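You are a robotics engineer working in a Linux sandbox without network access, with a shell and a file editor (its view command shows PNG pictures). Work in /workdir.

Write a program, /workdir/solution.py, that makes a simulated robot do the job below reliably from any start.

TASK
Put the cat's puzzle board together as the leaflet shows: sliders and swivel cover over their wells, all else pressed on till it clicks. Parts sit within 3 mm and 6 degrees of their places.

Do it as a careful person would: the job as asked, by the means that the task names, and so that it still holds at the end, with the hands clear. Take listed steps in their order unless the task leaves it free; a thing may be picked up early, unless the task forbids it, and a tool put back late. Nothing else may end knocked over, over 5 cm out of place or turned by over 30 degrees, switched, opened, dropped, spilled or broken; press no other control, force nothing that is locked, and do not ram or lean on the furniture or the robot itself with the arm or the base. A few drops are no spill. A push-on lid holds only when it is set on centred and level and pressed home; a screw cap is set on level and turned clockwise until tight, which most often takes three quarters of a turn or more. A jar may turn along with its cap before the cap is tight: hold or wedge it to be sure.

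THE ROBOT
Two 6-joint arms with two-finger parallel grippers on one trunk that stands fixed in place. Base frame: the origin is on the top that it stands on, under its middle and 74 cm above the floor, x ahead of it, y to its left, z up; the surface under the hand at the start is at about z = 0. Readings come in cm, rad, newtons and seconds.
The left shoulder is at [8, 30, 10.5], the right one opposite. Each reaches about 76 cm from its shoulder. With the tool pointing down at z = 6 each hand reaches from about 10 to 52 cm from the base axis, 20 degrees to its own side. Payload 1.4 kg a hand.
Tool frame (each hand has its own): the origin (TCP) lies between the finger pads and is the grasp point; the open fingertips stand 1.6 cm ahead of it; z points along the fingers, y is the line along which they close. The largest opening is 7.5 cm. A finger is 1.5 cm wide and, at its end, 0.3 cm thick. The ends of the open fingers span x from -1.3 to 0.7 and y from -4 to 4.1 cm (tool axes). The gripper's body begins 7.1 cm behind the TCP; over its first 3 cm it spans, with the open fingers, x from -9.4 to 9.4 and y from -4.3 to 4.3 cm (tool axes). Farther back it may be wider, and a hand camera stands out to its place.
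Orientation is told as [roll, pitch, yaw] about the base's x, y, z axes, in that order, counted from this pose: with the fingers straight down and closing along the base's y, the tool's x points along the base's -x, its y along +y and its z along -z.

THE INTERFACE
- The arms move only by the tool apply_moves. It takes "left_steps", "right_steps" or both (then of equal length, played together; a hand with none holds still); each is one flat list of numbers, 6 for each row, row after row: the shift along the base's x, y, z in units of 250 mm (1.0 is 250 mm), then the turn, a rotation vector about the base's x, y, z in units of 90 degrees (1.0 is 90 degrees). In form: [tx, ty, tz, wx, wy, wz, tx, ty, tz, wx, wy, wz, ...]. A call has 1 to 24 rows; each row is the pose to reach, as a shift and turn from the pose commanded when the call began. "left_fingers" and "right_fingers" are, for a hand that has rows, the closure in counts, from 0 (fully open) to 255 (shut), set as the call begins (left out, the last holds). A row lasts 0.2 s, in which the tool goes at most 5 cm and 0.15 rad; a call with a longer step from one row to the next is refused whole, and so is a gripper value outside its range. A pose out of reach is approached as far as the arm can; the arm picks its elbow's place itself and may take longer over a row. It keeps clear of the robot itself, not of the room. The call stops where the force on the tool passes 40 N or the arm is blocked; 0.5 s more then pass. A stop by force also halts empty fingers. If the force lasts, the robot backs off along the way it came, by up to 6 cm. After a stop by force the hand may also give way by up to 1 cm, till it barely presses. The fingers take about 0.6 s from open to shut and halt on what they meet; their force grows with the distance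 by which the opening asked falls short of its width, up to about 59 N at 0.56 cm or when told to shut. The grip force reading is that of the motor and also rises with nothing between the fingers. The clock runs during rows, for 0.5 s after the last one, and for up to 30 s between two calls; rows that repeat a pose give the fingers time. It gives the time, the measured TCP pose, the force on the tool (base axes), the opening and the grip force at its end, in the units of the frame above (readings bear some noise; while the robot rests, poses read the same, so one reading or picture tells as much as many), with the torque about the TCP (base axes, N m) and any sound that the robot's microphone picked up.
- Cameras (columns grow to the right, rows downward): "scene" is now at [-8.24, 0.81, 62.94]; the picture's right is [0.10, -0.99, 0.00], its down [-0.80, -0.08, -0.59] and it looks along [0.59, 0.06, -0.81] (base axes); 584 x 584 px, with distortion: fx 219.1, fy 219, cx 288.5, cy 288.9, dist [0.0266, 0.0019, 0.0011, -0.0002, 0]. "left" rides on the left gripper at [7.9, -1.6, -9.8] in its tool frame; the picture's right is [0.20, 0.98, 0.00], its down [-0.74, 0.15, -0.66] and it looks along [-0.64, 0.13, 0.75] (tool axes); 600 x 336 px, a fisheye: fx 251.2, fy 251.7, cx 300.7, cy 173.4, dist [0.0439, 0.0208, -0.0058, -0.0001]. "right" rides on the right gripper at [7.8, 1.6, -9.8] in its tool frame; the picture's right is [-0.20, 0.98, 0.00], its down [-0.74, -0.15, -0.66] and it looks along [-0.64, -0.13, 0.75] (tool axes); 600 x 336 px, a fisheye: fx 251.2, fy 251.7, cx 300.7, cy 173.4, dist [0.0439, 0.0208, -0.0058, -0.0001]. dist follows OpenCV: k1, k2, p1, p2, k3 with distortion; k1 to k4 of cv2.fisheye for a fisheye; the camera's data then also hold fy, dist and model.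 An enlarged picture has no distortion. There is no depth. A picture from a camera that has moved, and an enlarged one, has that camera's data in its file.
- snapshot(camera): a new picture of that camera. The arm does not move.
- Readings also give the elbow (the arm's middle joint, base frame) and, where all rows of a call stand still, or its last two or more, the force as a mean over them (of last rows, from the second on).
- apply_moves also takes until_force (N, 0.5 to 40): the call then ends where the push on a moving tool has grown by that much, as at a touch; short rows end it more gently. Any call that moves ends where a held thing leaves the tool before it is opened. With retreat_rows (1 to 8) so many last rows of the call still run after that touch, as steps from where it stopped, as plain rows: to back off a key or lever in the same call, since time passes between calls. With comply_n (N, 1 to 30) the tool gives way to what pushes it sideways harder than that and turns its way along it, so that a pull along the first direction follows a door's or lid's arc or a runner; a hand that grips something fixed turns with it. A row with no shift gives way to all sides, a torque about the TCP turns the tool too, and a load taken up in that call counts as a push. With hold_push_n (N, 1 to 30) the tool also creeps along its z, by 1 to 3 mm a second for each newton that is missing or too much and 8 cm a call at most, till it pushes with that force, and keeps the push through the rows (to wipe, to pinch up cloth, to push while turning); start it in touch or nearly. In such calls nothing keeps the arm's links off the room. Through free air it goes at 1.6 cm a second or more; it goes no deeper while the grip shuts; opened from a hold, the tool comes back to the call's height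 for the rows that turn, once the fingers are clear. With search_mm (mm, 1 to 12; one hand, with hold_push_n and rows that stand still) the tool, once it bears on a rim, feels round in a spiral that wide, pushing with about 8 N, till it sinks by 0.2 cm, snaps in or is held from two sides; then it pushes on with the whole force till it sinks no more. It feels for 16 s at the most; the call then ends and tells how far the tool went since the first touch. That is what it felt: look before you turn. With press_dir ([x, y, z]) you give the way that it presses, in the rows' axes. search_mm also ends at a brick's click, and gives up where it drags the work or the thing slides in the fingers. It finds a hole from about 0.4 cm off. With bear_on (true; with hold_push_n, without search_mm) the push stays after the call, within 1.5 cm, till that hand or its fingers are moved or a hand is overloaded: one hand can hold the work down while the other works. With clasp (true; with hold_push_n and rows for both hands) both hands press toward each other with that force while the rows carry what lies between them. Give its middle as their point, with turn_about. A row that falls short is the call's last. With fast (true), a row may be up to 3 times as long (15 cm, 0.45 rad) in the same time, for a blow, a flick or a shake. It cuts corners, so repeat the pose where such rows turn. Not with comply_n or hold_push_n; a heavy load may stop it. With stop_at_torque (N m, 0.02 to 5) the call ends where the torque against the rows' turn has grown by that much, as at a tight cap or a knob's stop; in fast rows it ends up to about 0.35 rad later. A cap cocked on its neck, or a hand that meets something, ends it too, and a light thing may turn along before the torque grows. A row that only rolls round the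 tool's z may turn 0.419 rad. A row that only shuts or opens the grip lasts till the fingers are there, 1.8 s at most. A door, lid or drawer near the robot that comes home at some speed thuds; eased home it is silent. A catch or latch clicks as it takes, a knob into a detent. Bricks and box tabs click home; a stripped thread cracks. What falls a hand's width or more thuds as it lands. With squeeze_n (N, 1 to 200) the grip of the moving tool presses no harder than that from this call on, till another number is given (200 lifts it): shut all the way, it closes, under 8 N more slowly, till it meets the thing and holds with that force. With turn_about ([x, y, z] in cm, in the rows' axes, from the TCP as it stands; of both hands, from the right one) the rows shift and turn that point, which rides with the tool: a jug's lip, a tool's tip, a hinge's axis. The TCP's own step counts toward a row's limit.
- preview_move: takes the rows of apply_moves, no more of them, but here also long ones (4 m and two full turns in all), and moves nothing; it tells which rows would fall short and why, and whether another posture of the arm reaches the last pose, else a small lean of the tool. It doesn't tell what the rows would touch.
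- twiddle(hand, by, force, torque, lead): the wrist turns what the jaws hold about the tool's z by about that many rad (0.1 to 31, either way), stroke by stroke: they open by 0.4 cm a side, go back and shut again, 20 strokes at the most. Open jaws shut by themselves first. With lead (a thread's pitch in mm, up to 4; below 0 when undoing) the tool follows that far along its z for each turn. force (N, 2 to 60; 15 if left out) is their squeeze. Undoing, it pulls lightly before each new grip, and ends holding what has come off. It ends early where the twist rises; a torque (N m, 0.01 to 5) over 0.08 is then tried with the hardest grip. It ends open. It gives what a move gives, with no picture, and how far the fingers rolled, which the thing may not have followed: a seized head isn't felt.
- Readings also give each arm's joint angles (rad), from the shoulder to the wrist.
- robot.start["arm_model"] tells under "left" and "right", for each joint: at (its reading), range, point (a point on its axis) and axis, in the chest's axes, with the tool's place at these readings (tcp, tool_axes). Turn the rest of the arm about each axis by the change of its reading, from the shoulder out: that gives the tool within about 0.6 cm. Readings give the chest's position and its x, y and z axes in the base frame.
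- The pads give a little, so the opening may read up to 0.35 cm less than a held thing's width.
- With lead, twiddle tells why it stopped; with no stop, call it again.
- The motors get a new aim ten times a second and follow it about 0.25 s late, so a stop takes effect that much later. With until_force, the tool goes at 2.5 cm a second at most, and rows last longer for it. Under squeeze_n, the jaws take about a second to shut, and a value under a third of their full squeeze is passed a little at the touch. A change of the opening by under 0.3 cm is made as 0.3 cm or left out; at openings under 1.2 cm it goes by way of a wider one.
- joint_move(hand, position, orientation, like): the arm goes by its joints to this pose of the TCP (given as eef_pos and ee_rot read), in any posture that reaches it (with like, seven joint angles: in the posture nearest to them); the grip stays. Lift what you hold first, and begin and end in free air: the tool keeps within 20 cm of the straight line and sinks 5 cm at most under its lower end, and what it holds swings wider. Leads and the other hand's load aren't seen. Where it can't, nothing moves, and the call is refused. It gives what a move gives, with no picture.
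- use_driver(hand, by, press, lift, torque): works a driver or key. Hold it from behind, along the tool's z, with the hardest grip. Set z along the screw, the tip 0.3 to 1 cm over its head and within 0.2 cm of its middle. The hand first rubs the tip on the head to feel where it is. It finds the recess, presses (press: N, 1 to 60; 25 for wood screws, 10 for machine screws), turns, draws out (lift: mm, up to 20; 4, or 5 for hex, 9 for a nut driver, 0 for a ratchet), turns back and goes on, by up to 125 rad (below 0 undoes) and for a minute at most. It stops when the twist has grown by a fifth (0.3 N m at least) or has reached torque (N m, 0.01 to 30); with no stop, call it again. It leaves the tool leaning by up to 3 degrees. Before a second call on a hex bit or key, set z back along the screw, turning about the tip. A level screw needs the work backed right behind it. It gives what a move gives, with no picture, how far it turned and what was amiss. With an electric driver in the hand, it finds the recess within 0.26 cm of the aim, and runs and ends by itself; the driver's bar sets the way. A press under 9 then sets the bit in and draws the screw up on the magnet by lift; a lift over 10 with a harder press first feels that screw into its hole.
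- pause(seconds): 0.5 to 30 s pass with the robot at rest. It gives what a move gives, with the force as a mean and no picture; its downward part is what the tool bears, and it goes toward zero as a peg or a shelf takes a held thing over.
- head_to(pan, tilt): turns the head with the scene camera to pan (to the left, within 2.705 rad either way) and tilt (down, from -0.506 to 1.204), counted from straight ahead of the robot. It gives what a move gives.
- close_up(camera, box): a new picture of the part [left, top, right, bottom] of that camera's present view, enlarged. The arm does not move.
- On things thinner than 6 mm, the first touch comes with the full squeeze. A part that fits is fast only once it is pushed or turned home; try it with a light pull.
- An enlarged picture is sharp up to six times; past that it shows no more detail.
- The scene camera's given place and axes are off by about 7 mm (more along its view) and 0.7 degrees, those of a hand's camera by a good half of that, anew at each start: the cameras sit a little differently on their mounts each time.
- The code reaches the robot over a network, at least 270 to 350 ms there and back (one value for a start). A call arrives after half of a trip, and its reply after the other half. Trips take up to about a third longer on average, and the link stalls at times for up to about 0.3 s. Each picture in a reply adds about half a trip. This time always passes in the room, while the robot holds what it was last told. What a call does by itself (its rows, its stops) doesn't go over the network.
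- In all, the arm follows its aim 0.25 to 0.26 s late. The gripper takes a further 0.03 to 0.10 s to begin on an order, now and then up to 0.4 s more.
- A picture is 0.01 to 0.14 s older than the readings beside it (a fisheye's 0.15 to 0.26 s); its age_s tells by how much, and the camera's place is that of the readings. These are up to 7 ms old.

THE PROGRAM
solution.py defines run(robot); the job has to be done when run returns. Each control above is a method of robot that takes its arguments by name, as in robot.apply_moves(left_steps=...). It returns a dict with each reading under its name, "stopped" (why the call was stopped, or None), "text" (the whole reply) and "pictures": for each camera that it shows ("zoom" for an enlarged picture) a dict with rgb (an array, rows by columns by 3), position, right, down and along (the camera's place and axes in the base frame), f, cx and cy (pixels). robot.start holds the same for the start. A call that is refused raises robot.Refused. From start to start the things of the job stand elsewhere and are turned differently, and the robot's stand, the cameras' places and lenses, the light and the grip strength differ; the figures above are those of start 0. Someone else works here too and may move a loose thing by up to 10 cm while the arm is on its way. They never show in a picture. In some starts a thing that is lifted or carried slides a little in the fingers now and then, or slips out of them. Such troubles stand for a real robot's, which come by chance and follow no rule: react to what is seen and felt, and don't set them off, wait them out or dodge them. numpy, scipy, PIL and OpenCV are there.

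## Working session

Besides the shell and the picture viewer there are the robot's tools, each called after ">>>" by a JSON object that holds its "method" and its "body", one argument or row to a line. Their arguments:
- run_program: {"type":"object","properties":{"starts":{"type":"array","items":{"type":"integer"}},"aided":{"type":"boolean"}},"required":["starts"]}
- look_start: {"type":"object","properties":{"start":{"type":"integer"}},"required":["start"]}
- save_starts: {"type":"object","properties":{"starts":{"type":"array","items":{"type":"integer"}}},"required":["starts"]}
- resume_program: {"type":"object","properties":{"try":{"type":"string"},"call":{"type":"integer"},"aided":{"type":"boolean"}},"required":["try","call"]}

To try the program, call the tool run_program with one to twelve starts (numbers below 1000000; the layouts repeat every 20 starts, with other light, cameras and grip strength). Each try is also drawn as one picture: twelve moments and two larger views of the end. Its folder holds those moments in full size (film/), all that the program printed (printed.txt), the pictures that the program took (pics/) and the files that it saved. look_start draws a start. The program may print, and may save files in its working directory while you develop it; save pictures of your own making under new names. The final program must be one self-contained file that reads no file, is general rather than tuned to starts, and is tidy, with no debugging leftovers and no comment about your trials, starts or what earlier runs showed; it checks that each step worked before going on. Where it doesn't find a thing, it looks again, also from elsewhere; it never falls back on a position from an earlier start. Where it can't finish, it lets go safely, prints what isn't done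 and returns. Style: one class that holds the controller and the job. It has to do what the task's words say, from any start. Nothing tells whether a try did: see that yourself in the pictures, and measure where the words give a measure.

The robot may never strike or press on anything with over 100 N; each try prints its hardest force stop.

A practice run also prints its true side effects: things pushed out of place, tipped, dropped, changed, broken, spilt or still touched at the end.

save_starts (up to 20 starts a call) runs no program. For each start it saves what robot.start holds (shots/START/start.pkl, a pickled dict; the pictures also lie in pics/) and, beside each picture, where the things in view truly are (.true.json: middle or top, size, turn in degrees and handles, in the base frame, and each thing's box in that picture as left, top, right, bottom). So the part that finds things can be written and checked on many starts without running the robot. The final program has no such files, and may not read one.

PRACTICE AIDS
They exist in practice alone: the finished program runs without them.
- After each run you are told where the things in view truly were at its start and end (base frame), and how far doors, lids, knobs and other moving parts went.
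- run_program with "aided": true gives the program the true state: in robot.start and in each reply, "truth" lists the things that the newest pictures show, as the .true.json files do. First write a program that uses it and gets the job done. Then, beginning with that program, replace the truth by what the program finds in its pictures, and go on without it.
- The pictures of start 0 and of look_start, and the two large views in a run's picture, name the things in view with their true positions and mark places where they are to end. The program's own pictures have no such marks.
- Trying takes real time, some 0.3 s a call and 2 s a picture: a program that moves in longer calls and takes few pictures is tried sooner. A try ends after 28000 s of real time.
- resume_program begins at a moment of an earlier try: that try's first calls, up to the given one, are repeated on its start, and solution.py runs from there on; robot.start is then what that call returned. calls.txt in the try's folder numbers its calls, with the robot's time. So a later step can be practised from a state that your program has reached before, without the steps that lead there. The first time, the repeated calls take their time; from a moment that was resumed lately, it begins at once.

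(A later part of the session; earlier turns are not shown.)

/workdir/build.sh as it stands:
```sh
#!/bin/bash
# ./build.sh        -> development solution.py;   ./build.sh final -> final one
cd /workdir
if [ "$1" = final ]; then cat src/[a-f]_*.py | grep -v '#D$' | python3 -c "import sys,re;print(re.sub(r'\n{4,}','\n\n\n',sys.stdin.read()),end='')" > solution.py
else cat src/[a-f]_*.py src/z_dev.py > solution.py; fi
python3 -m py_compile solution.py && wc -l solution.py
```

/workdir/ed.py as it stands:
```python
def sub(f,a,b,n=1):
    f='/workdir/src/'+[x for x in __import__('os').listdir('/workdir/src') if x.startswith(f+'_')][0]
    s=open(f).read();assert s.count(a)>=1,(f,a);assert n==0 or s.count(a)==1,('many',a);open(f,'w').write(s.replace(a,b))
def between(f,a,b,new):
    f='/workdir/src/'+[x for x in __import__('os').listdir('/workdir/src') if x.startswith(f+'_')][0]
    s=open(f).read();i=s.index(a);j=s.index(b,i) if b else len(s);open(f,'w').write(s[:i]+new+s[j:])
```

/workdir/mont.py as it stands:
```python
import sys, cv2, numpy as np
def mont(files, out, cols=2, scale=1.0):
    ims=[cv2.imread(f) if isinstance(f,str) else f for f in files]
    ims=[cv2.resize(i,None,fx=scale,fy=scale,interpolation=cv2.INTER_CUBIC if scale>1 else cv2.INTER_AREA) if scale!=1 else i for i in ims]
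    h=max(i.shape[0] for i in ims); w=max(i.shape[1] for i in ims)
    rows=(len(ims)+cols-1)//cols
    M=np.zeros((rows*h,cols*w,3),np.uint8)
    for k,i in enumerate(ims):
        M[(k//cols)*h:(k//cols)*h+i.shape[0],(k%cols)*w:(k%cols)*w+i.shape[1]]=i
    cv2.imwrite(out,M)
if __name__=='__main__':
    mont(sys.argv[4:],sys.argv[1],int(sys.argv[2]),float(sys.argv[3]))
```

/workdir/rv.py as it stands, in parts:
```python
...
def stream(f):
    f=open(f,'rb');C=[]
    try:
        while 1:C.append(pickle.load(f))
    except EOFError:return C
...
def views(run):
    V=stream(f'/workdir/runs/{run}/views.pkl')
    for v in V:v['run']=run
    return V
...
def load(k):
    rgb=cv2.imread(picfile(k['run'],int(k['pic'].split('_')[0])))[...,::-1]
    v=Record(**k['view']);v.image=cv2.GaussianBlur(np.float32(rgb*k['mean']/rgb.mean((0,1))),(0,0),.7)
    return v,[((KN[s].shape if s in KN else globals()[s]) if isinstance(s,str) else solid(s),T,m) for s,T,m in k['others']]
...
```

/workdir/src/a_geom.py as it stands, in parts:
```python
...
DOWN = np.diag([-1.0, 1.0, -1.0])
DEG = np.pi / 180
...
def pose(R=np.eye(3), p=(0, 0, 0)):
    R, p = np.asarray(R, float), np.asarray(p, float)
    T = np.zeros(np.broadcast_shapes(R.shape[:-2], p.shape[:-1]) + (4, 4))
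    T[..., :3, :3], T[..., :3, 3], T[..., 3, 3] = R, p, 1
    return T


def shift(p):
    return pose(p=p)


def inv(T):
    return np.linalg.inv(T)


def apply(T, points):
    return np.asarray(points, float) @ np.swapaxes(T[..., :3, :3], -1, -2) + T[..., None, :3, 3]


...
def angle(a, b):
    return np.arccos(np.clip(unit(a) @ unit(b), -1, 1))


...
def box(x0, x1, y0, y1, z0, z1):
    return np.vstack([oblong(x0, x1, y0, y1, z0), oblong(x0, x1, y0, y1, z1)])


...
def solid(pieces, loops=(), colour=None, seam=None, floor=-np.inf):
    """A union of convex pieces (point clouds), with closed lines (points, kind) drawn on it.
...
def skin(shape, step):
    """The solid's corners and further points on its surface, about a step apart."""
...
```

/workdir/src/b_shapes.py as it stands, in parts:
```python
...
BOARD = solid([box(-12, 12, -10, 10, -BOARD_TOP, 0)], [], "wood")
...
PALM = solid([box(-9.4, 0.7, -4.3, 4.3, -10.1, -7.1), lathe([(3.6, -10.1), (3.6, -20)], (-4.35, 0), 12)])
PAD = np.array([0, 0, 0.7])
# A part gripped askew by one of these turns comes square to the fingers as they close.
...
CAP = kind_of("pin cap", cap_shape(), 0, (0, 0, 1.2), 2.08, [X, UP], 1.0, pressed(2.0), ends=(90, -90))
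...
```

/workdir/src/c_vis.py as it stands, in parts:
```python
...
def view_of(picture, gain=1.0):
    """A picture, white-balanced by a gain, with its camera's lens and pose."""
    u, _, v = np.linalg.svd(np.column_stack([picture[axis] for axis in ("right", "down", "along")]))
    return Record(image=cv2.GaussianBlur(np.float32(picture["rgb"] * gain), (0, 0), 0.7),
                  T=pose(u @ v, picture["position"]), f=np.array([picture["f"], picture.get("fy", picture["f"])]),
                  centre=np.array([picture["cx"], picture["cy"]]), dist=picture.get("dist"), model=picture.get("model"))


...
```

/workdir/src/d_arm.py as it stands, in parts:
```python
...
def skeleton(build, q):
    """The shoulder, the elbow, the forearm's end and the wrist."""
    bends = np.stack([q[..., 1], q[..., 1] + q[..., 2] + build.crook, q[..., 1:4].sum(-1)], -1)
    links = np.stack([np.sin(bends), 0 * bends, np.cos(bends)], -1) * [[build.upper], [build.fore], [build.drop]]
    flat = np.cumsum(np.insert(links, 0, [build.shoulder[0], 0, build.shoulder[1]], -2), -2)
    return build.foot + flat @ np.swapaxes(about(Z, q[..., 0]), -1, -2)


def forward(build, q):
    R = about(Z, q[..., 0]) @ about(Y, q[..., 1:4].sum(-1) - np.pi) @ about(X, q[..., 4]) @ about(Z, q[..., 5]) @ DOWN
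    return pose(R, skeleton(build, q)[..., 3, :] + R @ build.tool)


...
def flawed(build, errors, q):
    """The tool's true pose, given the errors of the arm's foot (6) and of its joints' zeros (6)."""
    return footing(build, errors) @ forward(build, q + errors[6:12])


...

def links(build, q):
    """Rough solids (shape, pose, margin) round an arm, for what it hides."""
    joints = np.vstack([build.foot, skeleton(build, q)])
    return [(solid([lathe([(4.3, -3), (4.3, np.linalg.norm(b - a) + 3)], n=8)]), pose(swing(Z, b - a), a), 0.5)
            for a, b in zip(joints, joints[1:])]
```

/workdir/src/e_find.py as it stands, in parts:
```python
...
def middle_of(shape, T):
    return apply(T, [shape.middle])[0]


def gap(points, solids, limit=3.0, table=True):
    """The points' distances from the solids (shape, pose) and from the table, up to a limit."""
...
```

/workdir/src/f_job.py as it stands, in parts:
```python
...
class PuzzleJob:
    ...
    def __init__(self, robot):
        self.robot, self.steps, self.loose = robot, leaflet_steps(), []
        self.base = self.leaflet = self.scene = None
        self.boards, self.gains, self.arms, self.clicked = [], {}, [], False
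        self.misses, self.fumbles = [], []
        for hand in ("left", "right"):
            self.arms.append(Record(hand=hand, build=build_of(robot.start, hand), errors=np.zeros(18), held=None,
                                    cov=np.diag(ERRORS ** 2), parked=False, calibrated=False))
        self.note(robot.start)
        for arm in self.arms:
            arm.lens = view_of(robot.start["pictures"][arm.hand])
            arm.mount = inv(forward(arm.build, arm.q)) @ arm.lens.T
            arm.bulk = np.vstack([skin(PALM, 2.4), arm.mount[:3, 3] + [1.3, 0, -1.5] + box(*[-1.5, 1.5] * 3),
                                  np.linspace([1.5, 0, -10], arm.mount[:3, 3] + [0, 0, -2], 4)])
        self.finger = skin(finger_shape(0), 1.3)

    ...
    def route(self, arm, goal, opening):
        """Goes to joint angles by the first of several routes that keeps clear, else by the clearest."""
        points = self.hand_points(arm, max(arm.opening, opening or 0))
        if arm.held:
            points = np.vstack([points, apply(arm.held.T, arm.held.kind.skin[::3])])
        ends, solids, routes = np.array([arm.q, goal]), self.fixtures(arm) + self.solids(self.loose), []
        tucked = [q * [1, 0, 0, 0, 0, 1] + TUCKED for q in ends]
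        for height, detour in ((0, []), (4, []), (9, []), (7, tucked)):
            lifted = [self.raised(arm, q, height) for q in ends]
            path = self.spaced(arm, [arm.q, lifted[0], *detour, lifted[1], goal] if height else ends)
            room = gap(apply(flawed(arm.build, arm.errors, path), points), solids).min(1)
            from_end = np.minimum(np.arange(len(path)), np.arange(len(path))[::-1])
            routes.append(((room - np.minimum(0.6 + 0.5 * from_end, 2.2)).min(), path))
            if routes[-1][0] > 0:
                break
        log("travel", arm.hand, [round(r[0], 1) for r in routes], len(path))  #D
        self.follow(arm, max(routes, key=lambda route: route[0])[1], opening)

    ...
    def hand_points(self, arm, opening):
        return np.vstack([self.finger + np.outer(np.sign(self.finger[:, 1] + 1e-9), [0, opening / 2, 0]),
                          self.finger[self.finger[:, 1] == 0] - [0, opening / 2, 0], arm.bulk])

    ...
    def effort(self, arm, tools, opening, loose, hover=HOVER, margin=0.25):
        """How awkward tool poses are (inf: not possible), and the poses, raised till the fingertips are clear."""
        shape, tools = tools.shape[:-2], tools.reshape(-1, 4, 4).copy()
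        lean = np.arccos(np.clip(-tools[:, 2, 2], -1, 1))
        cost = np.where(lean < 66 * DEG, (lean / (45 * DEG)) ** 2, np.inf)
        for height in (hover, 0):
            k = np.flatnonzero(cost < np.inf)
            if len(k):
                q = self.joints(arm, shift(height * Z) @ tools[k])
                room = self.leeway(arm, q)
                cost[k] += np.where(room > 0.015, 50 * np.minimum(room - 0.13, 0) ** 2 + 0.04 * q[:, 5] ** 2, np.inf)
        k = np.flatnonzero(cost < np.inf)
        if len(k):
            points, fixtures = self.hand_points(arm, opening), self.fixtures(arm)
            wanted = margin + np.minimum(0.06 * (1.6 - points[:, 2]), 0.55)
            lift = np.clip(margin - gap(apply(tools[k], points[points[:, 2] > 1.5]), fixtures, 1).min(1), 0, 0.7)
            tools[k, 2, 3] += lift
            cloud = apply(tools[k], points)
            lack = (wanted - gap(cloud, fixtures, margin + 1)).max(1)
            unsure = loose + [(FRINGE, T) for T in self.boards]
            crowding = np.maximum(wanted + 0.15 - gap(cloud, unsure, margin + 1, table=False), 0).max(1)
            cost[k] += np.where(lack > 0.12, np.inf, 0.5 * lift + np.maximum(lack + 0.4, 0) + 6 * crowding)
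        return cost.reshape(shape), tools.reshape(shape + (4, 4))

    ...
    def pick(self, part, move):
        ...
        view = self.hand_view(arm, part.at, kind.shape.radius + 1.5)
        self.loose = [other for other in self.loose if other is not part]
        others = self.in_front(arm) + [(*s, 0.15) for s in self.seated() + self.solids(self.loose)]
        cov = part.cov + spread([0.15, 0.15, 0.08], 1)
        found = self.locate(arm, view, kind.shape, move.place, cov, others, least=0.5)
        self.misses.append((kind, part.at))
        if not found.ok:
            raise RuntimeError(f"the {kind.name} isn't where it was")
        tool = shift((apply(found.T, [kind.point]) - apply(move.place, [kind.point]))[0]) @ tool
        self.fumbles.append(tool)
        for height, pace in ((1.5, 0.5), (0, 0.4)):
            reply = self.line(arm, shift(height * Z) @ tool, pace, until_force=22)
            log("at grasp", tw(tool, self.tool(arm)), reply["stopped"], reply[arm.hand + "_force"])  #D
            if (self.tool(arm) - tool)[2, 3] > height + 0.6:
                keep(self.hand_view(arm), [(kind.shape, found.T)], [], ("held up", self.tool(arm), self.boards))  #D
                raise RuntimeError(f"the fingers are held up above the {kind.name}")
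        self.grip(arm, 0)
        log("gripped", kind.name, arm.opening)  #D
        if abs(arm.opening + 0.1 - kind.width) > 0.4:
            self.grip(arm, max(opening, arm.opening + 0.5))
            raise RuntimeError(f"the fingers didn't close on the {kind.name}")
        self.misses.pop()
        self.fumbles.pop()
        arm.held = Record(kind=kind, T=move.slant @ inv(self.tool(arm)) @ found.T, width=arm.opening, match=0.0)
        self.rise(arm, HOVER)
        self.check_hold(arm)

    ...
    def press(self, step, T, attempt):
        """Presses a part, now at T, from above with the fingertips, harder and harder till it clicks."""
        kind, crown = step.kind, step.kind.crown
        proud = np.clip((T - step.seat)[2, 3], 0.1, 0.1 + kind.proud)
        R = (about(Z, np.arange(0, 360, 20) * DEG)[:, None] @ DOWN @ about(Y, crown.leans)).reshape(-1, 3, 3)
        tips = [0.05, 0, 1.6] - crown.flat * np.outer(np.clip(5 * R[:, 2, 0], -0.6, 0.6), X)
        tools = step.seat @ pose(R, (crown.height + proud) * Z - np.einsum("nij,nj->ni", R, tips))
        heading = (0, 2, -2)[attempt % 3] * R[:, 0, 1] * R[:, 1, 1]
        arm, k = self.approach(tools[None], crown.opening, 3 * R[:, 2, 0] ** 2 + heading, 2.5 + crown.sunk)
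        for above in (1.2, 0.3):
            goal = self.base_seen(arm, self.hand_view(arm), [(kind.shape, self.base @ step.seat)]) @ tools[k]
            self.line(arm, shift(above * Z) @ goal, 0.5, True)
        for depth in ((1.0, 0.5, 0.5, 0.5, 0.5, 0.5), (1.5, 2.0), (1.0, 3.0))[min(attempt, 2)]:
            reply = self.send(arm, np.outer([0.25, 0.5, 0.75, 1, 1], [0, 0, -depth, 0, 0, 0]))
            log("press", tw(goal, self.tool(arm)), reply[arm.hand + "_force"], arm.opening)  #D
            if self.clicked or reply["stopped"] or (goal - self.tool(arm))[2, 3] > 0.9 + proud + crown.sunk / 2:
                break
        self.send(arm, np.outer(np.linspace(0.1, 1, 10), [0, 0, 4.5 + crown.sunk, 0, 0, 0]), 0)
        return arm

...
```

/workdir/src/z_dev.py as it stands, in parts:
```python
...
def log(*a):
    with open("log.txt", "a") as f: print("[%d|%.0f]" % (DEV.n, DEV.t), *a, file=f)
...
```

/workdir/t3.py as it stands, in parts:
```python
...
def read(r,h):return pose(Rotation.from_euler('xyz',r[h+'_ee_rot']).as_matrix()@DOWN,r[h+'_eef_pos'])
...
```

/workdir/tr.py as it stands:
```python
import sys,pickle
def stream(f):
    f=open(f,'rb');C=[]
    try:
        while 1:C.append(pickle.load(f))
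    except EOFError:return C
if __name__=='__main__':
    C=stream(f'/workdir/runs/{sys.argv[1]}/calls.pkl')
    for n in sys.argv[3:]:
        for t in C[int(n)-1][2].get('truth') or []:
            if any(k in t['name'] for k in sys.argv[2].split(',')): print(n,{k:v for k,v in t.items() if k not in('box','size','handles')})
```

```bash
cd /workdir; cat > e.py <<'EOF'
from ed import *
sub('d','''def links(build, q):''','''def elbow_room(build, q, points):
    """By joint angles, how far points of the hand are from the room that the arm keeps round its own foot and links."""
    cloud, joints = apply(forward(build, q), points), skeleton(build, q)[..., None, :]
    plate = build.foot + [[0, -7.5, 4.4], [0, 7.5, 4.4]]
    room = []
    for a, b, radius in ((*plate, 4.0), (build.foot, joints[:, 0], 4.4), (joints[:, 0], joints[:, 1], 2.75)):
        part = np.clip(np.sum((cloud - a) * (b - a), -1) / np.sum((b - a) ** 2, -1), 0, 1)
        room.append(np.linalg.norm(cloud - a - part[..., None] * (b - a), axis=-1).min(-1) - radius)
    return np.min(room, 0)


def links(build, q):''')
sub('f','''        cost = np.where(lean < 66 * DEG, (lean / (45 * DEG)) ** 2, np.inf)
        for height in (hover, 0):
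''','''        cost = np.where(lean < 66 * DEG, (lean / (45 * DEG)) ** 2, np.inf)
        points, fixtures = self.hand_points(arm, opening), self.fixtures(arm)
        for height in (hover, 0):
''')
sub('f','''                cost[k] += np.where(room > 0.015, 50 * np.minimum(room - 0.13, 0) ** 2 + 0.04 * q[:, 5] ** 2, np.inf)
''','''                cost[k] += np.where(room > 0.015, 50 * np.minimum(room - 0.13, 0) ** 2 + 0.04 * q[:, 5] ** 2, np.inf)
                folded = (room > 0.015) & (q[:, 2] > 1.9)
                room = elbow_room(arm.build, q[folded], points)
                cost[k[folded]] += np.where(room > -0.4, 0.4 * np.minimum(room - 2.2, 0) ** 2, np.inf)
''')
sub('f','''            points, fixtures = self.hand_points(arm, opening), self.fixtures(arm)
            wanted''','''            wanted''')
sub('f','''            room = gap(apply(flawed(arm.build, arm.errors, path), points), solids).min(1)
''','''            room = gap(apply(flawed(arm.build, arm.errors, path), points), solids).min(1)
            room = np.minimum(room, elbow_room(arm.build, path, points) + 1.2)
''')
sub('f','''[0, 0, 4.5 + crown.sunk, 0, 0, 0]), 0)''','''[0, 0, 4.5 + crown.sunk, 0, 0, 0]), 0 if crown.sunk else None)''')
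EOF
python3 e.py; ./build.sh; cat off.py | head -50; cat offall.sh; python3 - <<'EOF'
import pickle,numpy as np
D=pickle.load(open('/workdir/selfc.pkl','rb'));Q=np.array([d[2] for d in D if d[2] is not None]);print(np.percentile(Q[:,2],[0,1,5,50]))
EOF
```

```text
1858 solution.py
# offline: survey on recorded pictures with a kinematic stand-in, then plans
import sys,os,glob,pickle,time
exec(open('/workdir/solution.py').read())
def data(s):return pickle.load(open(glob.glob(f'/workdir/runs/00[78]_start{s}/data.pkl')[0],'rb'))
class Fake:
    def __init__(s,d):
        s.start,s.d,s.k=d[0],d,0;s.r=dict(d[0],stopped=None)
    def apply_moves(s,**kw):
        for h in('left','right'):
            if h+'_steps' in kw:
                rows=np.reshape(kw[h+'_steps'],(-1,6))*ROW_UNITS;assert len(rows)<=24
                T=moved(pose(Rotation.from_euler('xyz',s.r[h+'_ee_rot']).as_matrix()@DOWN,s.r[h+'_eef_pos']),rows[-1])
                s.r[h+'_eef_pos']=T[:3,3];s.r[h+'_ee_rot']=Rotation.from_matrix(T[:3,:3]@DOWN).as_euler('xyz')
        return s.r
    def snapshot(s,camera):s.k=0;return s.d[2][0]
    def close_up(s,camera,box):s.k+=1;DEV.last=s.d[2][s.k]['truth'];DEV.truth.update({t['name']:t for t in DEV.last});return s.d[2][s.k]
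keep=lambda *a:0
def log(*a):print(*a)
if __name__=='__main__':
  for s in map(int,sys.argv[1:]):
    j=PuzzleJob(Fake(data(s)));t=time.time();j.survey();print('time',time.time()-t)
    for st in j.steps:
        for p in j.of_kind(st.kind,Z)[:1]:
            t=time.time();j.plan(p,j.base@st.seat);print('   %.1fs'%(time.time()-t));j.loose=[x for x in j.loose if x is not p]
        st.done=True
(OMP_NUM_THREADS=1 python3 off.py 0 1 2 3 4 5 6 7 8 9 > v/o1.txt 2>&1 &  OMP_NUM_THREADS=1 python3 off.py 10 11 12 13 14 15 16 17 18 19 > v/o2.txt 2>&1; wait); cat v/o1.txt v/o2.txt | grep '^plan\|^time\|Error\|line\|^sag' | awk '/^time/{printf "\n%d: ", n++;next} /^sag/{s=$0;sub(/.*err /,"",s);gsub(/[][]/,"",s);split(s,e," ");d=sqrt(e[1]^2+e[2]^2+e[3]^2);next} /^plan/{for(i=1;i<=NF;i++){if($i=="best")b=$(i+1)};printf "%s%s%s ", substr($2,1,2), (b>3?b:""), (d>.9?"!" sprintf("%.1f",d):"");next}{print}'
[2.10150675 2.18539889 2.2955825  2.4934527 ]
```

```bash
cd /workdir; ./lg 016_start9 183 252 | grep -v "pot \| peg \|tunnel \|scan" | cut -c1-170 | head -60; python3 rv.py 4 .5 016_start9:186,188,191,218,220,223,233,235
```

```text
 pin cap [39.3 -37.3 0.8] tilt 88 m0.78 sh1.00 sc0.92 ld0.19 [1.07, 1.23, 1.23] err [-0.8 -0.3 -0.2] true tilt 90
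 pin cap [39.2 -37.4 1. ] tilt 90 m0.78 sh1.00 sc0.89 ld0.16 [1.11, 0.97, 1.24] err [-0.9 -0.4 -0. ] true tilt 90
[186|371] sag 0.03 [39.22 -37.41 0.98] err [-0.9 -0.4 -0. ] true tilt 90
[186|371] plan pin cap direct 8.3 best 6.0 1 pick 1.6 (0.6 0.0) lean 43 (array([34., -25., 1.]), (1.0))
[188|378] locate right black match 0.84 share 1.00 surprise [-2.8 2.8 -4.6] mm [2.4 0.7 -0.4] deg
[189|381] at grasp [-1.6 1. 16.3] mm [0.1 -0.2 -0.2] deg None [1.3, -1.2, 3.2]
[190|383] said: stopped in row 6 (right hand): touch
[190|383] at grasp [-2.3 2.6 19.4] mm [2. 0.6 -0.6] deg stopped in row 6 (right hand): touch[2.4, -3.1, 6.6]
[191|383] SETBACK the fingers are held up above the pin cap
[195|390] base match 1.00 [0.1 -0. -0. ] mm [0. 0. 0.] deg
 pin cap [39.6 -37.2 1. ] tilt 90 m0.73 sh1.00 sc0.84 ld0.04 [1.04] err [-0.6 -0.2 -0. ] true tilt 90
 pin cap [39.3 -37.5 1.1] tilt 89 m0.78 sh1.00 sc0.96 ld0.16 [1.25, 1.03] err [-0.9 -0.5 0.1] true tilt 90
 pin cap [39.3 -37.4 1. ] tilt 89 m0.95 sh1.00 sc0.91 ld0.20 [1.22, 1.11, 1.02] err [-0.8 -0.4 0. ] true tilt 90
[201|414] sag 0.0 [39.34 -37.37 1.02] err [-0.8 -0.4 0. ] true tilt 90
[201|414] plan pin cap direct 12.6 best 9.5 1 pick 2.6 (2.6 0.0) lean 1 (array([39., -30., 2.]), (0.0))
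[203|420] locate right black match 0.84 share 1.00 surprise [2.1 1. -0.4] mm [-1.6 0.3 -0.9] deg
[204|423] at grasp [-0.4 -1.3 14.8] mm [-0.2 -0.1 0.5] deg None [-0.8, -1.1, 2.9]
[205|425] at grasp [-0.1 -1.3 0.5] mm [-0.2 -0.2 0.1] deg None [0.1, 0.1, 2.0]
[206|426] gripped pin cap 1.87
[208|428] locate right black match 0.90 share 0.45 surprise [-1.7 -2.1 1.2] mm [1.8 0.4 1. ] deg
[210|431] hold m0.79 [-0.1 -0. 0.1] mm [-0.1 -0. 0. ] deg
[210|431] locate right black match 0.92 share 0.45 surprise [0.2 -0.2 -0.3] mm [-0.1 -0.3 -0. ] deg
[212|436] set down [-0.2 -1.1 -0.8] mm [-0.1 -0.3 0.1] deg None [3.3, -0.1, 7.6]
 pin cap [37.9 -30.8 1.8] tilt 85 m0.87 sh1.00 sc0.98 ld0.09 [1.25] err [-0.7 -0.1 0. ] true tilt 90
 pin cap [37.9 -31. 1.8] tilt 86 m0.83 sh1.00 sc0.87 ld0.14 [1.09, 1.1] err [-0.7 -0.3 -0. ] true tilt 90
[218|450] sag 0.12 [37.94 -30.99 1.76] err [-0.7 -0.3 -0. ] true tilt 90
[218|450] plan pin cap direct 3.6 best 3.6 1 pick 1.7 (0.5 0.0) lean 45 None
[220|457] locate right black match 0.75 share 1.00 surprise [0.4 -0.7 1.1] mm [0.2 -0.2 0.2] deg
[221|460] at grasp [2. 0.3 13.8] mm [-0.1 -0.3 0. ] deg None [-0.3, -0.2, 1.2]
[222|462] at grasp [0.6 0.5 6.7] mm [0.6 -0.5 0.3] deg None [-4.9, 1.1, 16.2]
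[223|462] SETBACK the fingers are held up above the pin cap
[227|468] base match 1.00 [0. 0. -0.] mm [0. 0. -0.] deg
 pin cap [38.2 -30.8 1.8] tilt 90 m0.78 sh1.00 sc0.84 ld0.00 [1.07] err [-0.5 -0.1 -0. ] true tilt 90
 pin cap [38. -31.1 1.7] tilt 90 m0.83 sh1.00 sc0.86 ld0.13 [1.17, 1.03] err [-0.7 -0.4 -0.1] true tilt 90
 pin cap [38. -31. 1.7] tilt 90 m0.80 sh1.00 sc0.87 ld0.10 [1.08, 1.08, 1.09] err [-0.6 -0.3 -0.1] true tilt 90
[233|493] sag 0.11 [38.02 -31.01 1.69] err [-0.6 -0.3 -0.1] true tilt 90
[233|493] plan pin cap direct 8.4 best 7.4 1 pick 0.5 (0.5 0.0) lean 0 (array([39., -30., 2.]), (0.0))
[235|500] locate right black match 0.79 share 1.00 surprise [0.7 -2.1 -0.5] mm [-1.7 0.6 -0.7] deg
[236|503] at grasp [0.1 0.7 15.6] mm [-0.1 -0.3 -0.1] deg None [-0.1, 0.2, 1.9]
[237|505] at grasp [-0.7 0. 0.5] mm [-0.1 -0.3 -0.1] deg None [5.4, -0.8, 7.0]
[238|506] gripped pin cap 1.87
[240|508] locate right black match 0.93 share 0.46 surprise [-3.4 0.1 0.5] mm [1.1 -0.4 0.8] deg
[242|510] hold m0.74 [-0.1 -0. -0. ] mm [-0.1 -0. 0.1] deg
[242|510] locate right black match 0.91 share 0.45 surprise [0. -0.1 0.1] mm [0.2 -0.2 -0.5] deg
[244|515] set down [0.4 0.2 -1.2] mm [0.3 0.2 -0.2] deg None [3.7, -1.3, 7.1]
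 pin cap [38. -31.2 1.7] tilt 90 m0.82 sh1.00 sc0.89 ld0.04 [1.15] err [-0.7 -0.5 -0.1] true tilt 90
 pin cap [38.1 -31. 1.7] tilt 90 m0.81 sh1.00 sc0.87 ld0.10 [1.06, 1.09] err [-0.7 -0.3 -0.1] true tilt 90
[250|525] sag 0.1 [38.09 -31.03 1.7 ] err [-0.7 -0.3 -0.1] true tilt 90
[250|525] plan pin cap direct 8.4 best 7.4 1 pick 0.5 (0.5 0.0) lean 0 (array([39., -30., 2.]), (0.0))
[252|531] locate right black match 0.80 share 1.00 surprise [0.8 -1.5 -0.8] mm [-1.9 0.7 -0.8] deg
```

View /workdir/v/a.png

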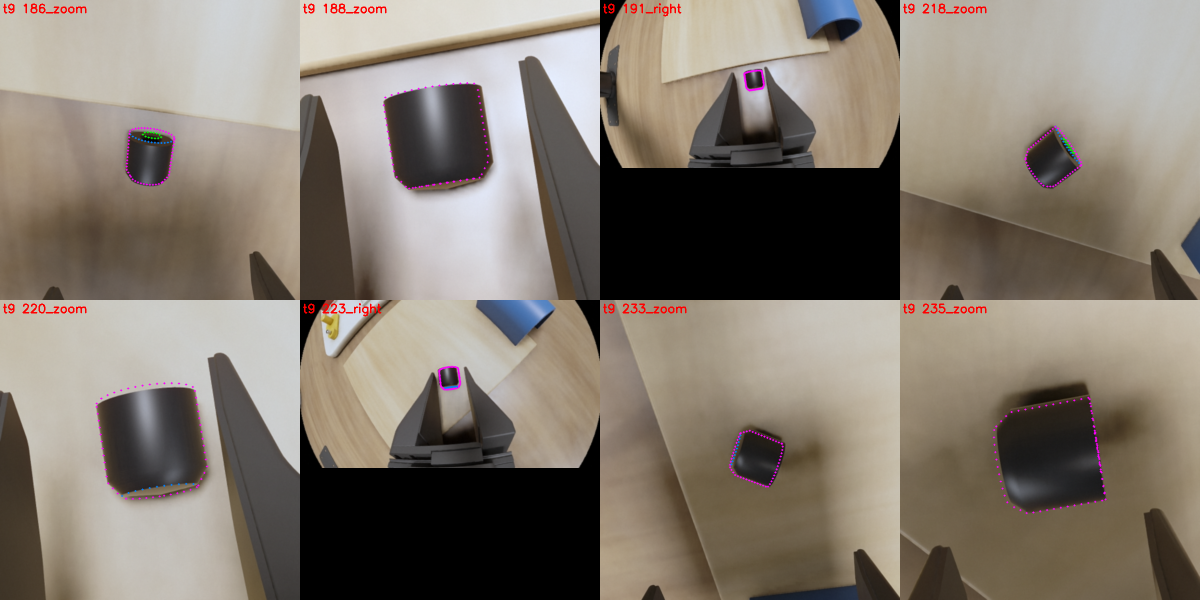

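```bash
cd /workdir; cat > q.py <<'EOF'
from rv import *
V=views('016_start9');C=stream('runs/016_start9/calls.pkl')
for n in (191,223):
    k=[k for k in V if k['n']==n][0];_,T,B=k['more'];S=[(BOARD,b) for b in B]
    print(n,'tool',T[:3,3],'x',T[:3,0],'y',T[:3,1],'z',T[:3,2],'cap',middle_of(CAP.shape,k['items'][0][2]))
    for nm,P in (('tip',[[-.55,s*1.6,1.6] for s in (1,-1)]),('knee',[[-2.6,s*2.2,-.85] for s in (1,-1)]),('root',[[-6.1,s*3.6,-4.5] for s in (1,-1)]),('palm',[[-9.4,s*4.3,-7.1] for s in (1,-1)])):
        W=apply(T,np.array(P));print('  ',nm,W[:,2],gap(W,S))
for n in (189,190,221,222):print(n,C[n-1][2]['right_eef_pos'],C[n-1][2]['right_force'],C[n-1][2]['right_moment'],C[n-1][2]['stopped'])
EOF
python3 q.py; grep -h -B1 -A1 "at grasp" runs/016_start{0,6,1}/log.txt | grep "at grasp" | awk 'NR%2==0' | sed 's/\[ */[/g' | awk '{print}' | python3 -c "
import sys,re
for l in sys.stdin:
    m=re.findall(r'\[([^\]]*)\]',l);z=float(m[1].split()[2]);f=float(m[-1].split(',')[2])
    if z>2 or f>6:print(l.strip()[:130])"
```

```text
191 tool [ 38.84 -37.74   3.35] x [0.03 0.71 0.7 ] y [ 1.   -0.03 -0.01] z [ 0.01  0.7  -0.71] cap [ 39.06 -37.18   0.69]
   tip [1.81 1.84] [1.81 1.84]
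   knee [2.11 2.16] [2.11 2.16]
   root [2.25 2.32] [2.25 2.32]
   palm [1.78 1.86] [1.78 1.86]
223 tool [ 37.64 -31.71   3.19] x [0.4  0.58 0.71] y [ 0.82 -0.57  0.  ] z [ 0.41  0.58 -0.7 ] cap [ 37.99 -31.06   1.86]
   tip [1.67 1.67] [0.87 0.87]
   knee [1.93 1.93] [1.13 1.13]
   root [2. 2.] [2.  1.2]
   palm [1.47 1.47] [1.47 1.47]
189 [40.39, -36.68, 2.34] [1.3, -1.2, 3.2] [-0.31, 0.05, 0.07] None
190 [40.29, -36.51, 2.62] [2.4, -3.1, 6.6] [-0.66, -0.04, -0.12] stopped in row 6 (right hand): the force on the tool changed by as much as was asked; the commanded pose now lies on the row's line, as far along as the tool got
221 [39.26, -30.6, 3.89] [-0.3, -0.2, 1.2] [-0.03, 0.0, 0.01] None
222 [39.1, -30.58, 3.16] [-4.9, 1.1, 16.2] [-1.56, 0.74, -0.61] None
[279|553] at grasp [-0.  -0.4  5.2] mm [-0.7 -0.5 -0.2] deg None [-2.1, 2.9, 16.7]
[315|617] at grasp [-0.  -0.1  2.1] mm [-0.1  0.   0.3] deg None [-0.3, 0.9, 1.0]
[292|664] at grasp [0.2 0.4 1.3] mm [0.1 -0.   0. ] deg None [1.5, -0.7, 8.3]
[393|791] at grasp [0.  -0.4 16.4] mm [-0.   0.1  0.2] deg None [0.7, -0.1, 1.7]
[410|829] at grasp [-1.   0.2 15.2] mm [-0.1  0.   0.4] deg None [0.1, -1.3, 1.6]
[426|867] at grasp [-0.1  0.2 15. ] mm [0.2 0.3 0.3] deg None [1.9, 0.3, 0.9]
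[444|905] at grasp [-0.6 -0.2 14.8] mm [-0.2  0.1  0.1] deg None [1.0, -1.2, 1.2]
[475|961] at grasp [-0.5  0.1 14.1] mm [0.  0.1 0.3] deg None [4.5, 1.1, 1.1]
[492|998] at grasp [-0.8  0.7 15.9] mm [-0.1 -0.1  0.3] deg None [-0.1, -0.2, 1.6]
[510|1036] at grasp [0.5 -0.2 15.2] mm [-0.1  0.  -0. ] deg None [-0.1, 0.3, 0.7]
[552|1114] at grasp [2.1 -0.3 31.6] mm [1.7  -2.2 -12.2] deg None [1.3, 1.5, 1.5]
[584|1186] at grasp [-3.8 25.6 66.4] mm [29.5  1.2  0.1] deg None [1.8, 1.2, 0.6]
[614|1252] at grasp [1.7  0.4 27.6] mm [1.  -1.2 -8.6] deg None [0.6, -0.1, 0.4]
[648|1339] at grasp [3.1  2.1 42.4] mm [8.4   2.7 -20.4] deg None [1.1, -0.4, 1.5]
```

```bash
cd /workdir; cat > q.py <<'EOF'
from rv import *
import re
for run in sorted(glob.glob('runs/01[456]_start*')):
    run=run[5:];V=views(run);C=stream(f'runs/{run}/calls.pkl');L=open(f'runs/{run}/log.txt').read()
    st=pickle.load(open('shots/%s/start.pkl'%run.split('start')[1],'rb'))
    boards=[k['more'][2] for k in V if k['more'][0]=='scan'][-1][1:];S=[(BOARD,b) for b in boards]
    ns=[int(n) for n in re.findall(r'\[(\d+)\|\d+\] at grasp',L)]
    for n in ns:
        if n-1 not in ns:continue
        k=[k for k in V if k['n']==n-2][-1]
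        if len(k['more'])<6:continue
        q,hand=k['more'][4:6];r=C[n-1][2];r0=C[n-4][2]
        def P(r):return pose(Rotation.from_euler('xyz',r[hand+'_ee_rot']).as_matrix()@DOWN,r[hand+'_eef_pos'])
        pic=st['pictures'][hand];mount=inv(P(st))@view_of(pic).T
        T=k['view']['T']@inv(mount)@inv(P(r0))@P(r)
        lean=angle(T[:3,2],-Z)/DEG
        if lean<33:continue
        g=lambda p:gap(apply(T,np.array(p)),S).min()
        print(run[2:],n,hand[0],k['more'][0][:4],'lean %.0f'%lean,'body' if T[2,0]>0 else 'cam ','tip %.2f palm %.2f cam %.2f'%(g([[x,s*1.6,1.6] for s in (1,-1) for x in (-.55,.65)]),g([[-9.4,s*4.3,-7.1] for s in (1,0,-1)]),g([mount[:3,3]])),'side %.2f'%T[2,1],r[hand+'_force'],'M %.2f'%np.linalg.norm(r[hand+'_moment']))
EOF
python3 q.py
```

```text
4_start0 25 l teal lean 51 body tip 2.23 palm 1.70 cam 3.00 side 0.01 [-2.6, 6.5, 13.7] M 1.74
4_start0 127 l purp lean 57 cam  tip 0.16 palm 3.00 cam 3.00 side -0.51 [0.0, -0.2, -2.7] M 0.11
4_start0 194 l purp lean 48 cam  tip 0.78 palm 3.00 cam 3.00 side 0.00 [0.9, -1.8, 1.2] M 0.04
4_start0 236 l purp lean 49 cam  tip 0.14 palm 3.00 cam 3.00 side -0.01 [-0.7, 0.3, 3.4] M 0.09
4_start0 282 l purp lean 56 cam  tip 0.06 palm 3.00 cam 3.00 side -0.51 [-1.2, -0.1, 5.6] M 0.15
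4_start0 298 l purp lean 45 cam  tip 0.30 palm 3.00 cam 3.00 side -0.00 [-1.3, 0.1, 1.5] M 0.04
4_start16 44 l teal lean 48 cam  tip 1.30 palm 3.00 cam 3.00 side 0.00 [0.1, -0.5, 1.5] M 0.05
4_start16 170 l purp lean 47 cam  tip 0.50 palm 3.00 cam 3.00 side -0.00 [-0.3, -0.6, 1.5] M 0.02
4_start16 295 r purp lean 46 cam  tip 0.15 palm 3.00 cam 2.88 side -0.01 [-2.0, -6.8, 9.7] M 0.17
4_start16 318 l purp lean 47 cam  tip 0.94 palm 3.00 cam 3.00 side -0.00 [-0.5, 1.0, 1.3] M 0.05
4_start16 393 l purp lean 47 cam  tip 1.07 palm 3.00 cam 3.00 side 0.00 [-0.2, -1.2, 2.8] M 0.23
4_start19 24 l teal lean 50 cam  tip 1.39 palm 3.00 cam 3.00 side 0.01 [-2.3, -1.7, -0.5] M 0.05
4_start19 149 l purp lean 43 cam  tip 0.84 palm 3.00 cam 3.00 side 0.01 [-0.8, -0.3, 1.4] M 0.04
4_start19 191 r purp lean 46 cam  tip 2.30 palm 3.00 cam 3.00 side 0.00 [-0.7, 0.1, 1.6] M 0.06
4_start19 392 l purp lean 50 cam  tip 1.04 palm 3.00 cam 3.00 side 0.01 [-1.3, -0.2, 1.3] M 0.06
4_start19 433 l purp lean 46 cam  tip 1.09 palm 3.00 cam 3.00 side 0.01 [-0.9, 1.1, 1.8] M 0.07
4_start3 244 l purp lean 53 cam  tip 0.19 palm 3.00 cam 2.63 side -0.26 [-0.3, -0.6, 1.5] M 0.05
4_start3 324 l purp lean 48 cam  tip -0.28 palm 3.00 cam 2.77 side -0.00 [-0.5, -0.1, 1.1] M 0.03
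4_start3 392 l purp lean 48 cam  tip -0.33 palm 3.00 cam 2.65 side -0.00 [-1.4, -0.7, 1.9] M 0.10
4_start3 461 l purp lean 47 cam  tip 0.21 palm 3.00 cam 3.00 side 0.00 [-1.3, -0.6, 1.5] M 0.06
5_start0 25 l teal lean 50 body tip 2.21 palm 1.70 cam 3.00 side 0.01 [-3.3, 6.7, 15.1] M 1.95
5_start0 150 l purp lean 47 cam  tip 0.28 palm 3.00 cam 3.00 side -0.00 [-1.1, 0.3, 2.3] M 0.04
5_start0 199 l purp lean 47 cam  tip 0.31 palm 3.00 cam 2.95 side -0.00 [-1.6, -1.5, 1.1] M 0.01
5_start16 54 r teal lean 48 body tip 2.51 palm 1.68 cam 3.00 side -0.03 [4.9, -2.3, 18.1] M 2.20
5_start16 70 r teal lean 58 cam  tip 0.95 palm 3.00 cam 3.00 side 0.51 [-1.7, -0.3, 0.2] M 0.01
5_start16 203 l purp lean 45 cam  tip 0.62 palm 3.00 cam 3.00 side -0.00 [-0.2, 0.6, 2.3] M 0.06
5_start19 24 l teal lean 49 cam  tip 1.52 palm 3.00 cam 3.00 side 0.00 [0.4, 0.5, 1.2] M 0.04
5_start19 147 l purp lean 49 cam  tip 0.69 palm 3.00 cam 3.00 side -0.25 [0.1, 0.2, 2.1] M 0.07
5_start19 224 l purp lean 45 cam  tip 0.77 palm 3.00 cam 3.00 side 0.01 [3.5, 0.9, -0.4] M 0.11
5_start3 169 r purp lean 66 cam  tip 0.99 palm 3.00 cam 3.00 side 0.71 [-2.2, -5.2, 5.6] M 0.16
5_start3 187 l purp lean 49 cam  tip -0.36 palm 3.00 cam 2.53 side 0.00 [-0.5, 0.5, 0.9] M 0.07
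6_start0 279 l teal lean 51 body tip 2.42 palm 1.77 cam 3.00 side 0.00 [-2.1, 2.9, 16.7] M 1.93
6_start0 386 l purp lean 46 cam  tip 0.22 palm 3.00 cam 3.00 side -0.00 [0.1, -0.1, 1.1] M 0.06
6_start0 472 l purp lean 47 cam  tip 0.23 palm 3.00 cam 2.88 side 0.00 [-0.3, -0.4, 1.5] M 0.05
6_start0 521 l purp lean 47 cam  tip 0.45 palm 3.00 cam 3.00 side -0.00 [0.0, -0.4, 0.7] M 0.07
6_start1 411 l purp lean 47 cam  tip 0.43 palm 3.00 cam 3.00 side 0.00 [-0.5, 1.1, 1.5] M 0.07
6_start1 427 l purp lean 45 cam  tip 0.50 palm 3.00 cam 3.00 side -0.00 [-0.2, -0.4, 0.6] M 0.04
6_start1 493 l purp lean 47 cam  tip 0.35 palm 3.00 cam 3.00 side 0.01 [-2.9, 0.0, 0.4] M 0.09
6_start6 311 r blac lean 47 cam  tip 0.42 palm 3.00 cam 3.00 side 0.00 [1.9, 0.4, -0.3] M 0.04
6_start6 408 l teal lean 49 cam  tip 1.61 palm 3.00 cam 3.00 side -0.00 [-1.0, -0.9, 1.2] M 0.11
6_start6 544 l purp lean 46 cam  tip 0.90 palm 3.00 cam 3.00 side 0.01 [-1.4, -1.4, 2.2] M 0.08
6_start6 614 l purp lean 45 cam  tip 0.88 palm 3.00 cam 3.00 side 0.01 [0.3, 1.0, 1.2] M 0.04
6_start6 681 l purp lean 47 cam  tip 0.87 palm 3.00 cam 3.00 side 0.00 [-3.5, 0.3, 0.4] M 0.07
6_start9 190 r blac lean 45 body tip 0.95 palm 0.85 cam 3.00 side -0.01 [2.4, -3.1, 6.6] M 0.67
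6_start9 222 r blac lean 45 body tip 0.19 palm 0.78 cam 3.00 side 0.01 [-4.9, 1.1, 16.2] M 1.83
```

```bash
cd /workdir; cat > e.py <<'EOF'
from ed import *
sub('b','''PAD = np.array''','''HEEL = solid([box(-9.7, -6, -4.3, 4.3, -7.1, -5.0)])
PAD = np.array''')
sub('f','''            arm.bulk = np.vstack([skin(PALM, 2.4), arm.mount[:3, 3] + [1.3, 0, -1.5] + box(*[-1.5, 1.5] * 3),
                                  np.linspace([1.5, 0, -10], arm.mount[:3, 3] + [0, 0, -2], 4)])
''','''            camera = arm.mount[:3, 3]
            arm.bulk = np.vstack([skin(PALM, 2.4), skin(HEEL, 2.4), camera + [1.3, 0, -1.5] + box(*[-1.5, 1.5] * 3),
                                  np.linspace([1.5, 0, -10], camera + [0, 0, -2], 4)])
''')
sub('f','''        tool = shift((apply(found.T, [kind.point]) - apply(move.place, [kind.point]))[0]) @ tool
''','''        # One view tells little of a small part's distance, so the part is kept near its known height.
        ray, rise = found.T[:3, 3] - view.T[:3, 3], middle_of(kind.shape, found.T)[2] - middle_of(kind.shape, move.place)[2]
        found.T = shift(ray / ray[2] * (np.clip(rise, -0.15, 0.2) - rise)) @ found.T
        tool = shift((apply(found.T, [kind.point]) - apply(move.place, [kind.point]))[0]) @ tool
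''')
sub('f','''        self.fumbles.pop()
''','''        self.fumbles = [other for other in self.fumbles if np.linalg.norm(other[:3, 3] - part.at) > 3.5]
''')
EOF
python3 e.py; ./build.sh; ./sb 016_start6 | sed -n '5,22p'; n=$(grep "isn't where" runs/016_start6/log.txt | sed 's/^\[//; s/|.*//'); ./lg 016_start6 $((n-5)) $((n+1)) | grep -v "pot \| peg \|tunnel \|scan" | cut -c1-150; python3 tr.py 016_start6 cover $((n-3)) $((n-1)) $n $((n+8)) | cut -c1-140; bash offall.sh
```

```text
1863 solution.py
[105|311] plan slider direct 0.2 best 0.2 1 pick 0.1 (0.0 0.0) lean 11 None
[158|404] DONE slider
[163|420] plan slider direct 0.2 best 0.2 1 pick 0.1 (0.0 0.0) lean 10 None
[208|483] DONE slider
[212|494] plan stop block direct 2.1 best 2.1 1 pick 0.2 (0.2 0.7) lean 16 None
[244|544] DONE stop block
[248|558] plan swivel cover direct 0.1 best 0.1 1 pick 0.1 (0.0 0.0) lean 9 None
[250|566] SETBACK the swivel cover isn't where it was
[260|603] plan swivel cover direct 0.2 best 0.2 1 pick 0.1 (0.0 0.0) lean 0 None
[284|640] DONE swivel cover
[288|652] plan pin cap direct inf best 7.6 1 pick 0.8 (0.6 0.0) lean 16 (([33., -27., 2.]), (0.0))
[307|692] plan pin cap direct 3.7 best 3.7 1 pick 1.6 (0.5 0.0) lean 47 None
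[350|756] DONE pin cap
[354|766] plan tunnel direct 0.3 best 0.3 1 pick 0.1 (0.1 0.1) lean 13 None
[379|804] DONE tunnel
[385|826] plan teal pot direct inf best 6.1 0 pick 0.0 (0.0 0.1) lean 1 (([17., 16., 2.]), (0.0))
[404|872] plan teal pot direct 3.3 best 3.3 0 pick 1.4 (0.1 0.1) lean 48 None
[449|940] DONE teal pot
 swivel cover [28.2 -38.9 2.1] tilt 9 m1.00 sh1.00 sc1.09 ld0.63 [1.52, 1.2, 1.2] err [0. -0.3 0. ] true tilt 10 
 pin cap [26.4 -29.8 0.9] tilt 93 m0.85 sh1.00 sc0.83 ld0.00 [1.02] err [0.1 -0.2 -0.1] true tilt 90
 swivel cover [28.2 -38.8 2.1] tilt 9 m1.00 sh1.00 sc1.15 ld0.59 [1.47, 1.56, 1.2] err [0.1 -0.2 0. ] true tilt 10
[248|558] sag -0.03 [28.19 -38.75 2.12] err [0.1 -0.2 0. ] true tilt 10
[248|558] plan swivel cover direct 0.1 best 0.1 1 pick 0.1 (0.0 0.0) lean 9 None
[250|566] locate right yellow match 0.09 share 1.00 surprise [-0.5 0.7 -0.2] mm [0. 0. 0.1] deg
[250|566] SETBACK the swivel cover isn't where it was
247 {'name': 'yellow swivel cover', 'centre': [27.6, -39.6, 2.1], 'yaw': -77.0, 'tilt': 10, 'foot_top_z': [-0.1, 4.3]}
249 {'name': 'yellow swivel cover', 'centre': [20.2, -45.7, 1.5], 'yaw': -62.0, 'tilt': 0, 'foot_top_z': [0.0, 3.0]}
250 {'name': 'yellow swivel cover', 'centre': [20.2, -45.7, 1.5], 'yaw': -62.0, 'tilt': 0, 'foot_top_z': [0.0, 3.0]}
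258 {'name': 'yellow swivel cover', 'centre': [20.2, -45.7, 1.5], 'yaw': -62.0, 'tilt': 0, 'foot_top_z': [0.0, 3.0]}

0: sl sl st sw pi tu te3.9 ye or peinf peinf peinf 
1: sl sl st sw pi tu ye or pe10.4 peinf peinf 
2: sl sl st sw pi tu te ye or peinf peinf peinf 
3: sl sl st sw pi8.6!1.7 tu te ye or peinf peinf pe11.4 
4: sl sl st sw pi tu te6.5 ye or peinf pe3.5 peinf 
5: sl sl st sw pi tu te5.7 ye or pe!1.5 peinf pe6.6 
6: sl sl st sw pi8.1 tu te6.6 ye or pe9.1 pe!1.6 peinf 
7: sl sl st3.9 sw pi tu te6.8 ye or peinf pe10.0 peinf 
8: sl sl st sw pi tu te ye or pe4.1 pe4.3 
9: sl sl st sw pi7.9 tu4.9 te3.8 ye or peinf peinf pe5.5!1.1 
10: sl sl st sw pi tu te ye or8.8!1.4 peinf peinf peinf 
11: sl sl st sw pi tu te6.7 ye or peinf pe3.7 peinf 
12: sl sl st sw!0.9 pi tu3.3!1.6 te5.5 ye or pe5.4 peinf peinf 
13: sl sl st sw pi7.8 tu te ye or peinf peinf peinf 
14: sl sl st sw pi tu te5.2 ye or pe9.2 peinf peinf 
15: sl sl st sw pi tu te ye or peinf peinf peinf 
16: sl sl st sw pi5.8!1.2 tu te8.1 ye or pe5.6 peinf peinf 
17: sl sl st sw pi tu te3.7 ye or pe4.7 peinf pe6.5 
18: sl sl st sw pi tu te ye or peinf peinf peinf 
19: sl sl st sw pi tu te3.7 ye or peinf peinf peinf 
```

```bash
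cd /workdir; cat > q2.py <<'EOF'
from rv import *
import re
for run in sorted(glob.glob('runs/01[456]_start*')):
    run=run[5:];V=views(run);C=stream(f'runs/{run}/calls.pkl');L=open(f'runs/{run}/log.txt').read()
    st=pickle.load(open('shots/%s/start.pkl'%run.split('start')[1],'rb'))
    boards=[k['more'][2] for k in V if k['more'][0]=='scan'][-1][1:];S=[(BOARD,b) for b in boards]
    for n,off in re.findall(r'\[(\d+)\|\d+\] set down (\[[^\]]*\])',L):
        n=int(n);K=[k for k in V if k['n']==n-2]
        if not K:continue
        k=K[-1];r=C[n-1][2];r0=C[n-4][2];hand=[a for a in C[n-1][1] if 'steps' in a][0].split('_')[0]
        def P(r):return pose(Rotation.from_euler('xyz',r[hand+'_ee_rot']).as_matrix()@DOWN,r[hand+'_eef_pos'])
        pic=st['pictures'][hand];mount=inv(P(st))@view_of(pic).T
        T=k['view']['T']@inv(mount)@inv(P(r0))@P(r)
        lean=angle(T[:3,2],-Z)/DEG
        if lean<33:continue
        g=lambda p:gap(apply(T,np.array(p)),S).min()
        print(run[2:],n,hand[0],k['items'][0][0][:4],'lean %.0f'%lean,'body' if T[2,0]>0 else 'cam ','z %.1f heel %.2f palm %.2f'%(T[2,3],g([[-9.7,s*4.3,-5] for s in (1,0,-1)]),g([[-9.4,s*4.3,-7.1] for s in (1,0,-1)])),off,r[hand+'_force'],'M %.2f'%np.linalg.norm(r[hand+'_moment']))
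EOF
python3 q2.py
```

```text
4_start0 307 l purp lean 52 body z 5.1 heel 0.39 palm 1.92 [ 2.6 -5.   7.9] [-1.7, 1.0, 7.8] M 0.07
4_start16 303 r purp lean 43 body z 7.7 heel 3.00 palm 3.00 [ 14.7 -21.8  48. ] [0.8, -5.1, 2.1] M 0.31
4_start16 326 l purp lean 50 body z 3.2 heel -1.01 palm 0.58 [-3.7  8.2 10.4] [0.7, -1.2, 8.0] M 0.06
4_start16 401 l purp lean 49 body z 3.2 heel -0.84 palm 0.78 [ 1.6 -5.1 12.3] [-0.6, -0.3, 1.0] M 0.14
4_start19 199 r purp lean 50 body z 4.8 heel 0.58 palm 2.16 [0.  0.9 9.2] [1.9, -1.4, -0.9] M 0.12
4_start3 309 l purp lean 42 cam  z 2.6 heel 3.00 palm 3.00 [ 2.9 -0.9  3. ] [2.9, -1.0, 1.6] M 0.05
4_start3 377 l purp lean 42 cam  z 2.2 heel 3.00 palm 3.00 [ 5.4 -2.1  2.9] [-2.1, 1.4, 8.5] M 0.09
4_start3 487 l purp lean 40 cam  z 2.7 heel 3.00 palm 3.00 [ 2.7 -0.8  5.1] [-2.0, 0.4, -1.2] M 0.05
5_start0 159 l purp lean 47 body z 4.8 heel 0.22 palm 1.86 [-0.3 -1.7  3.1] [-0.6, -0.6, 8.1] M 0.83
5_start0 207 l purp lean 48 body z 4.8 heel 0.16 palm 1.80 [-0.3 -0.9  3.2] [2.7, 3.7, 13.0] M 1.48
5_start16 211 l purp lean 49 body z 3.0 heel -1.06 palm 0.54 [-0.9 -1.7  4.7] [0.2, 0.2, 1.5] M 0.06
5_start19 155 l purp lean 47 body z 3.6 heel -0.02 palm 1.64 [ 1.  -1.2  2.6] [-1.9, -0.2, 9.5] M 1.10
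5_start19 232 l purp lean 50 body z 4.5 heel 0.09 palm 1.67 [-0.6 -1.7 11. ] [1.1, 2.9, -0.4] M 0.07
5_start3 195 l purp lean 47 body z 3.7 heel 0.02 palm 1.67 [-0.8  3.8  2.7] [0.7, -1.3, 4.4] M 0.13
6_start0 394 l purp lean 49 body z 4.4 heel 0.29 palm 1.90 [-0.2 -0.9  9.2] [-0.5, -0.2, 2.0] M 0.10
6_start0 480 l purp lean 47 body z 4.1 heel 0.28 palm 1.93 [ 0.2 -0.4  4.9] [1.5, 1.7, 0.6] M 0.08
6_start0 529 l purp lean 47 body z 4.1 heel 0.29 palm 1.93 [-0.2 -0.1  4.6] [1.9, 2.6, 0.9] M 0.05
6_start1 276 l teal lean 61 cam  z 6.1 heel 3.00 palm 3.00 [ 3.7 -0.2  0.9] [-3.1, 0.9, 3.5] M 0.18
6_start1 435 l purp lean 50 body z 4.0 heel -0.24 palm 1.35 [ 0.5 -1.9  6.2] [-0.5, 3.9, -0.6] M 0.12
6_start1 501 l purp lean 48 body z 3.7 heel -0.15 palm 1.48 [ 0.5 -1.   5. ] [0.0, 0.7, 1.9] M 0.08
6_start6 552 l purp lean 48 body z 4.7 heel 0.67 palm 2.30 [-1.4 -1.4  7.1] [0.9, 2.4, 0.7] M 0.10
6_start6 622 l purp lean 50 body z 5.2 heel 0.83 palm 2.40 [-0.1 -1.7 10.4] [-0.8, 0.7, 0.8] M 0.07
6_start6 689 l purp lean 48 body z 4.6 heel 0.72 palm 2.35 [ 0.6 -0.3  5.5] [-0.6, 0.1, 1.0] M 0.09
```

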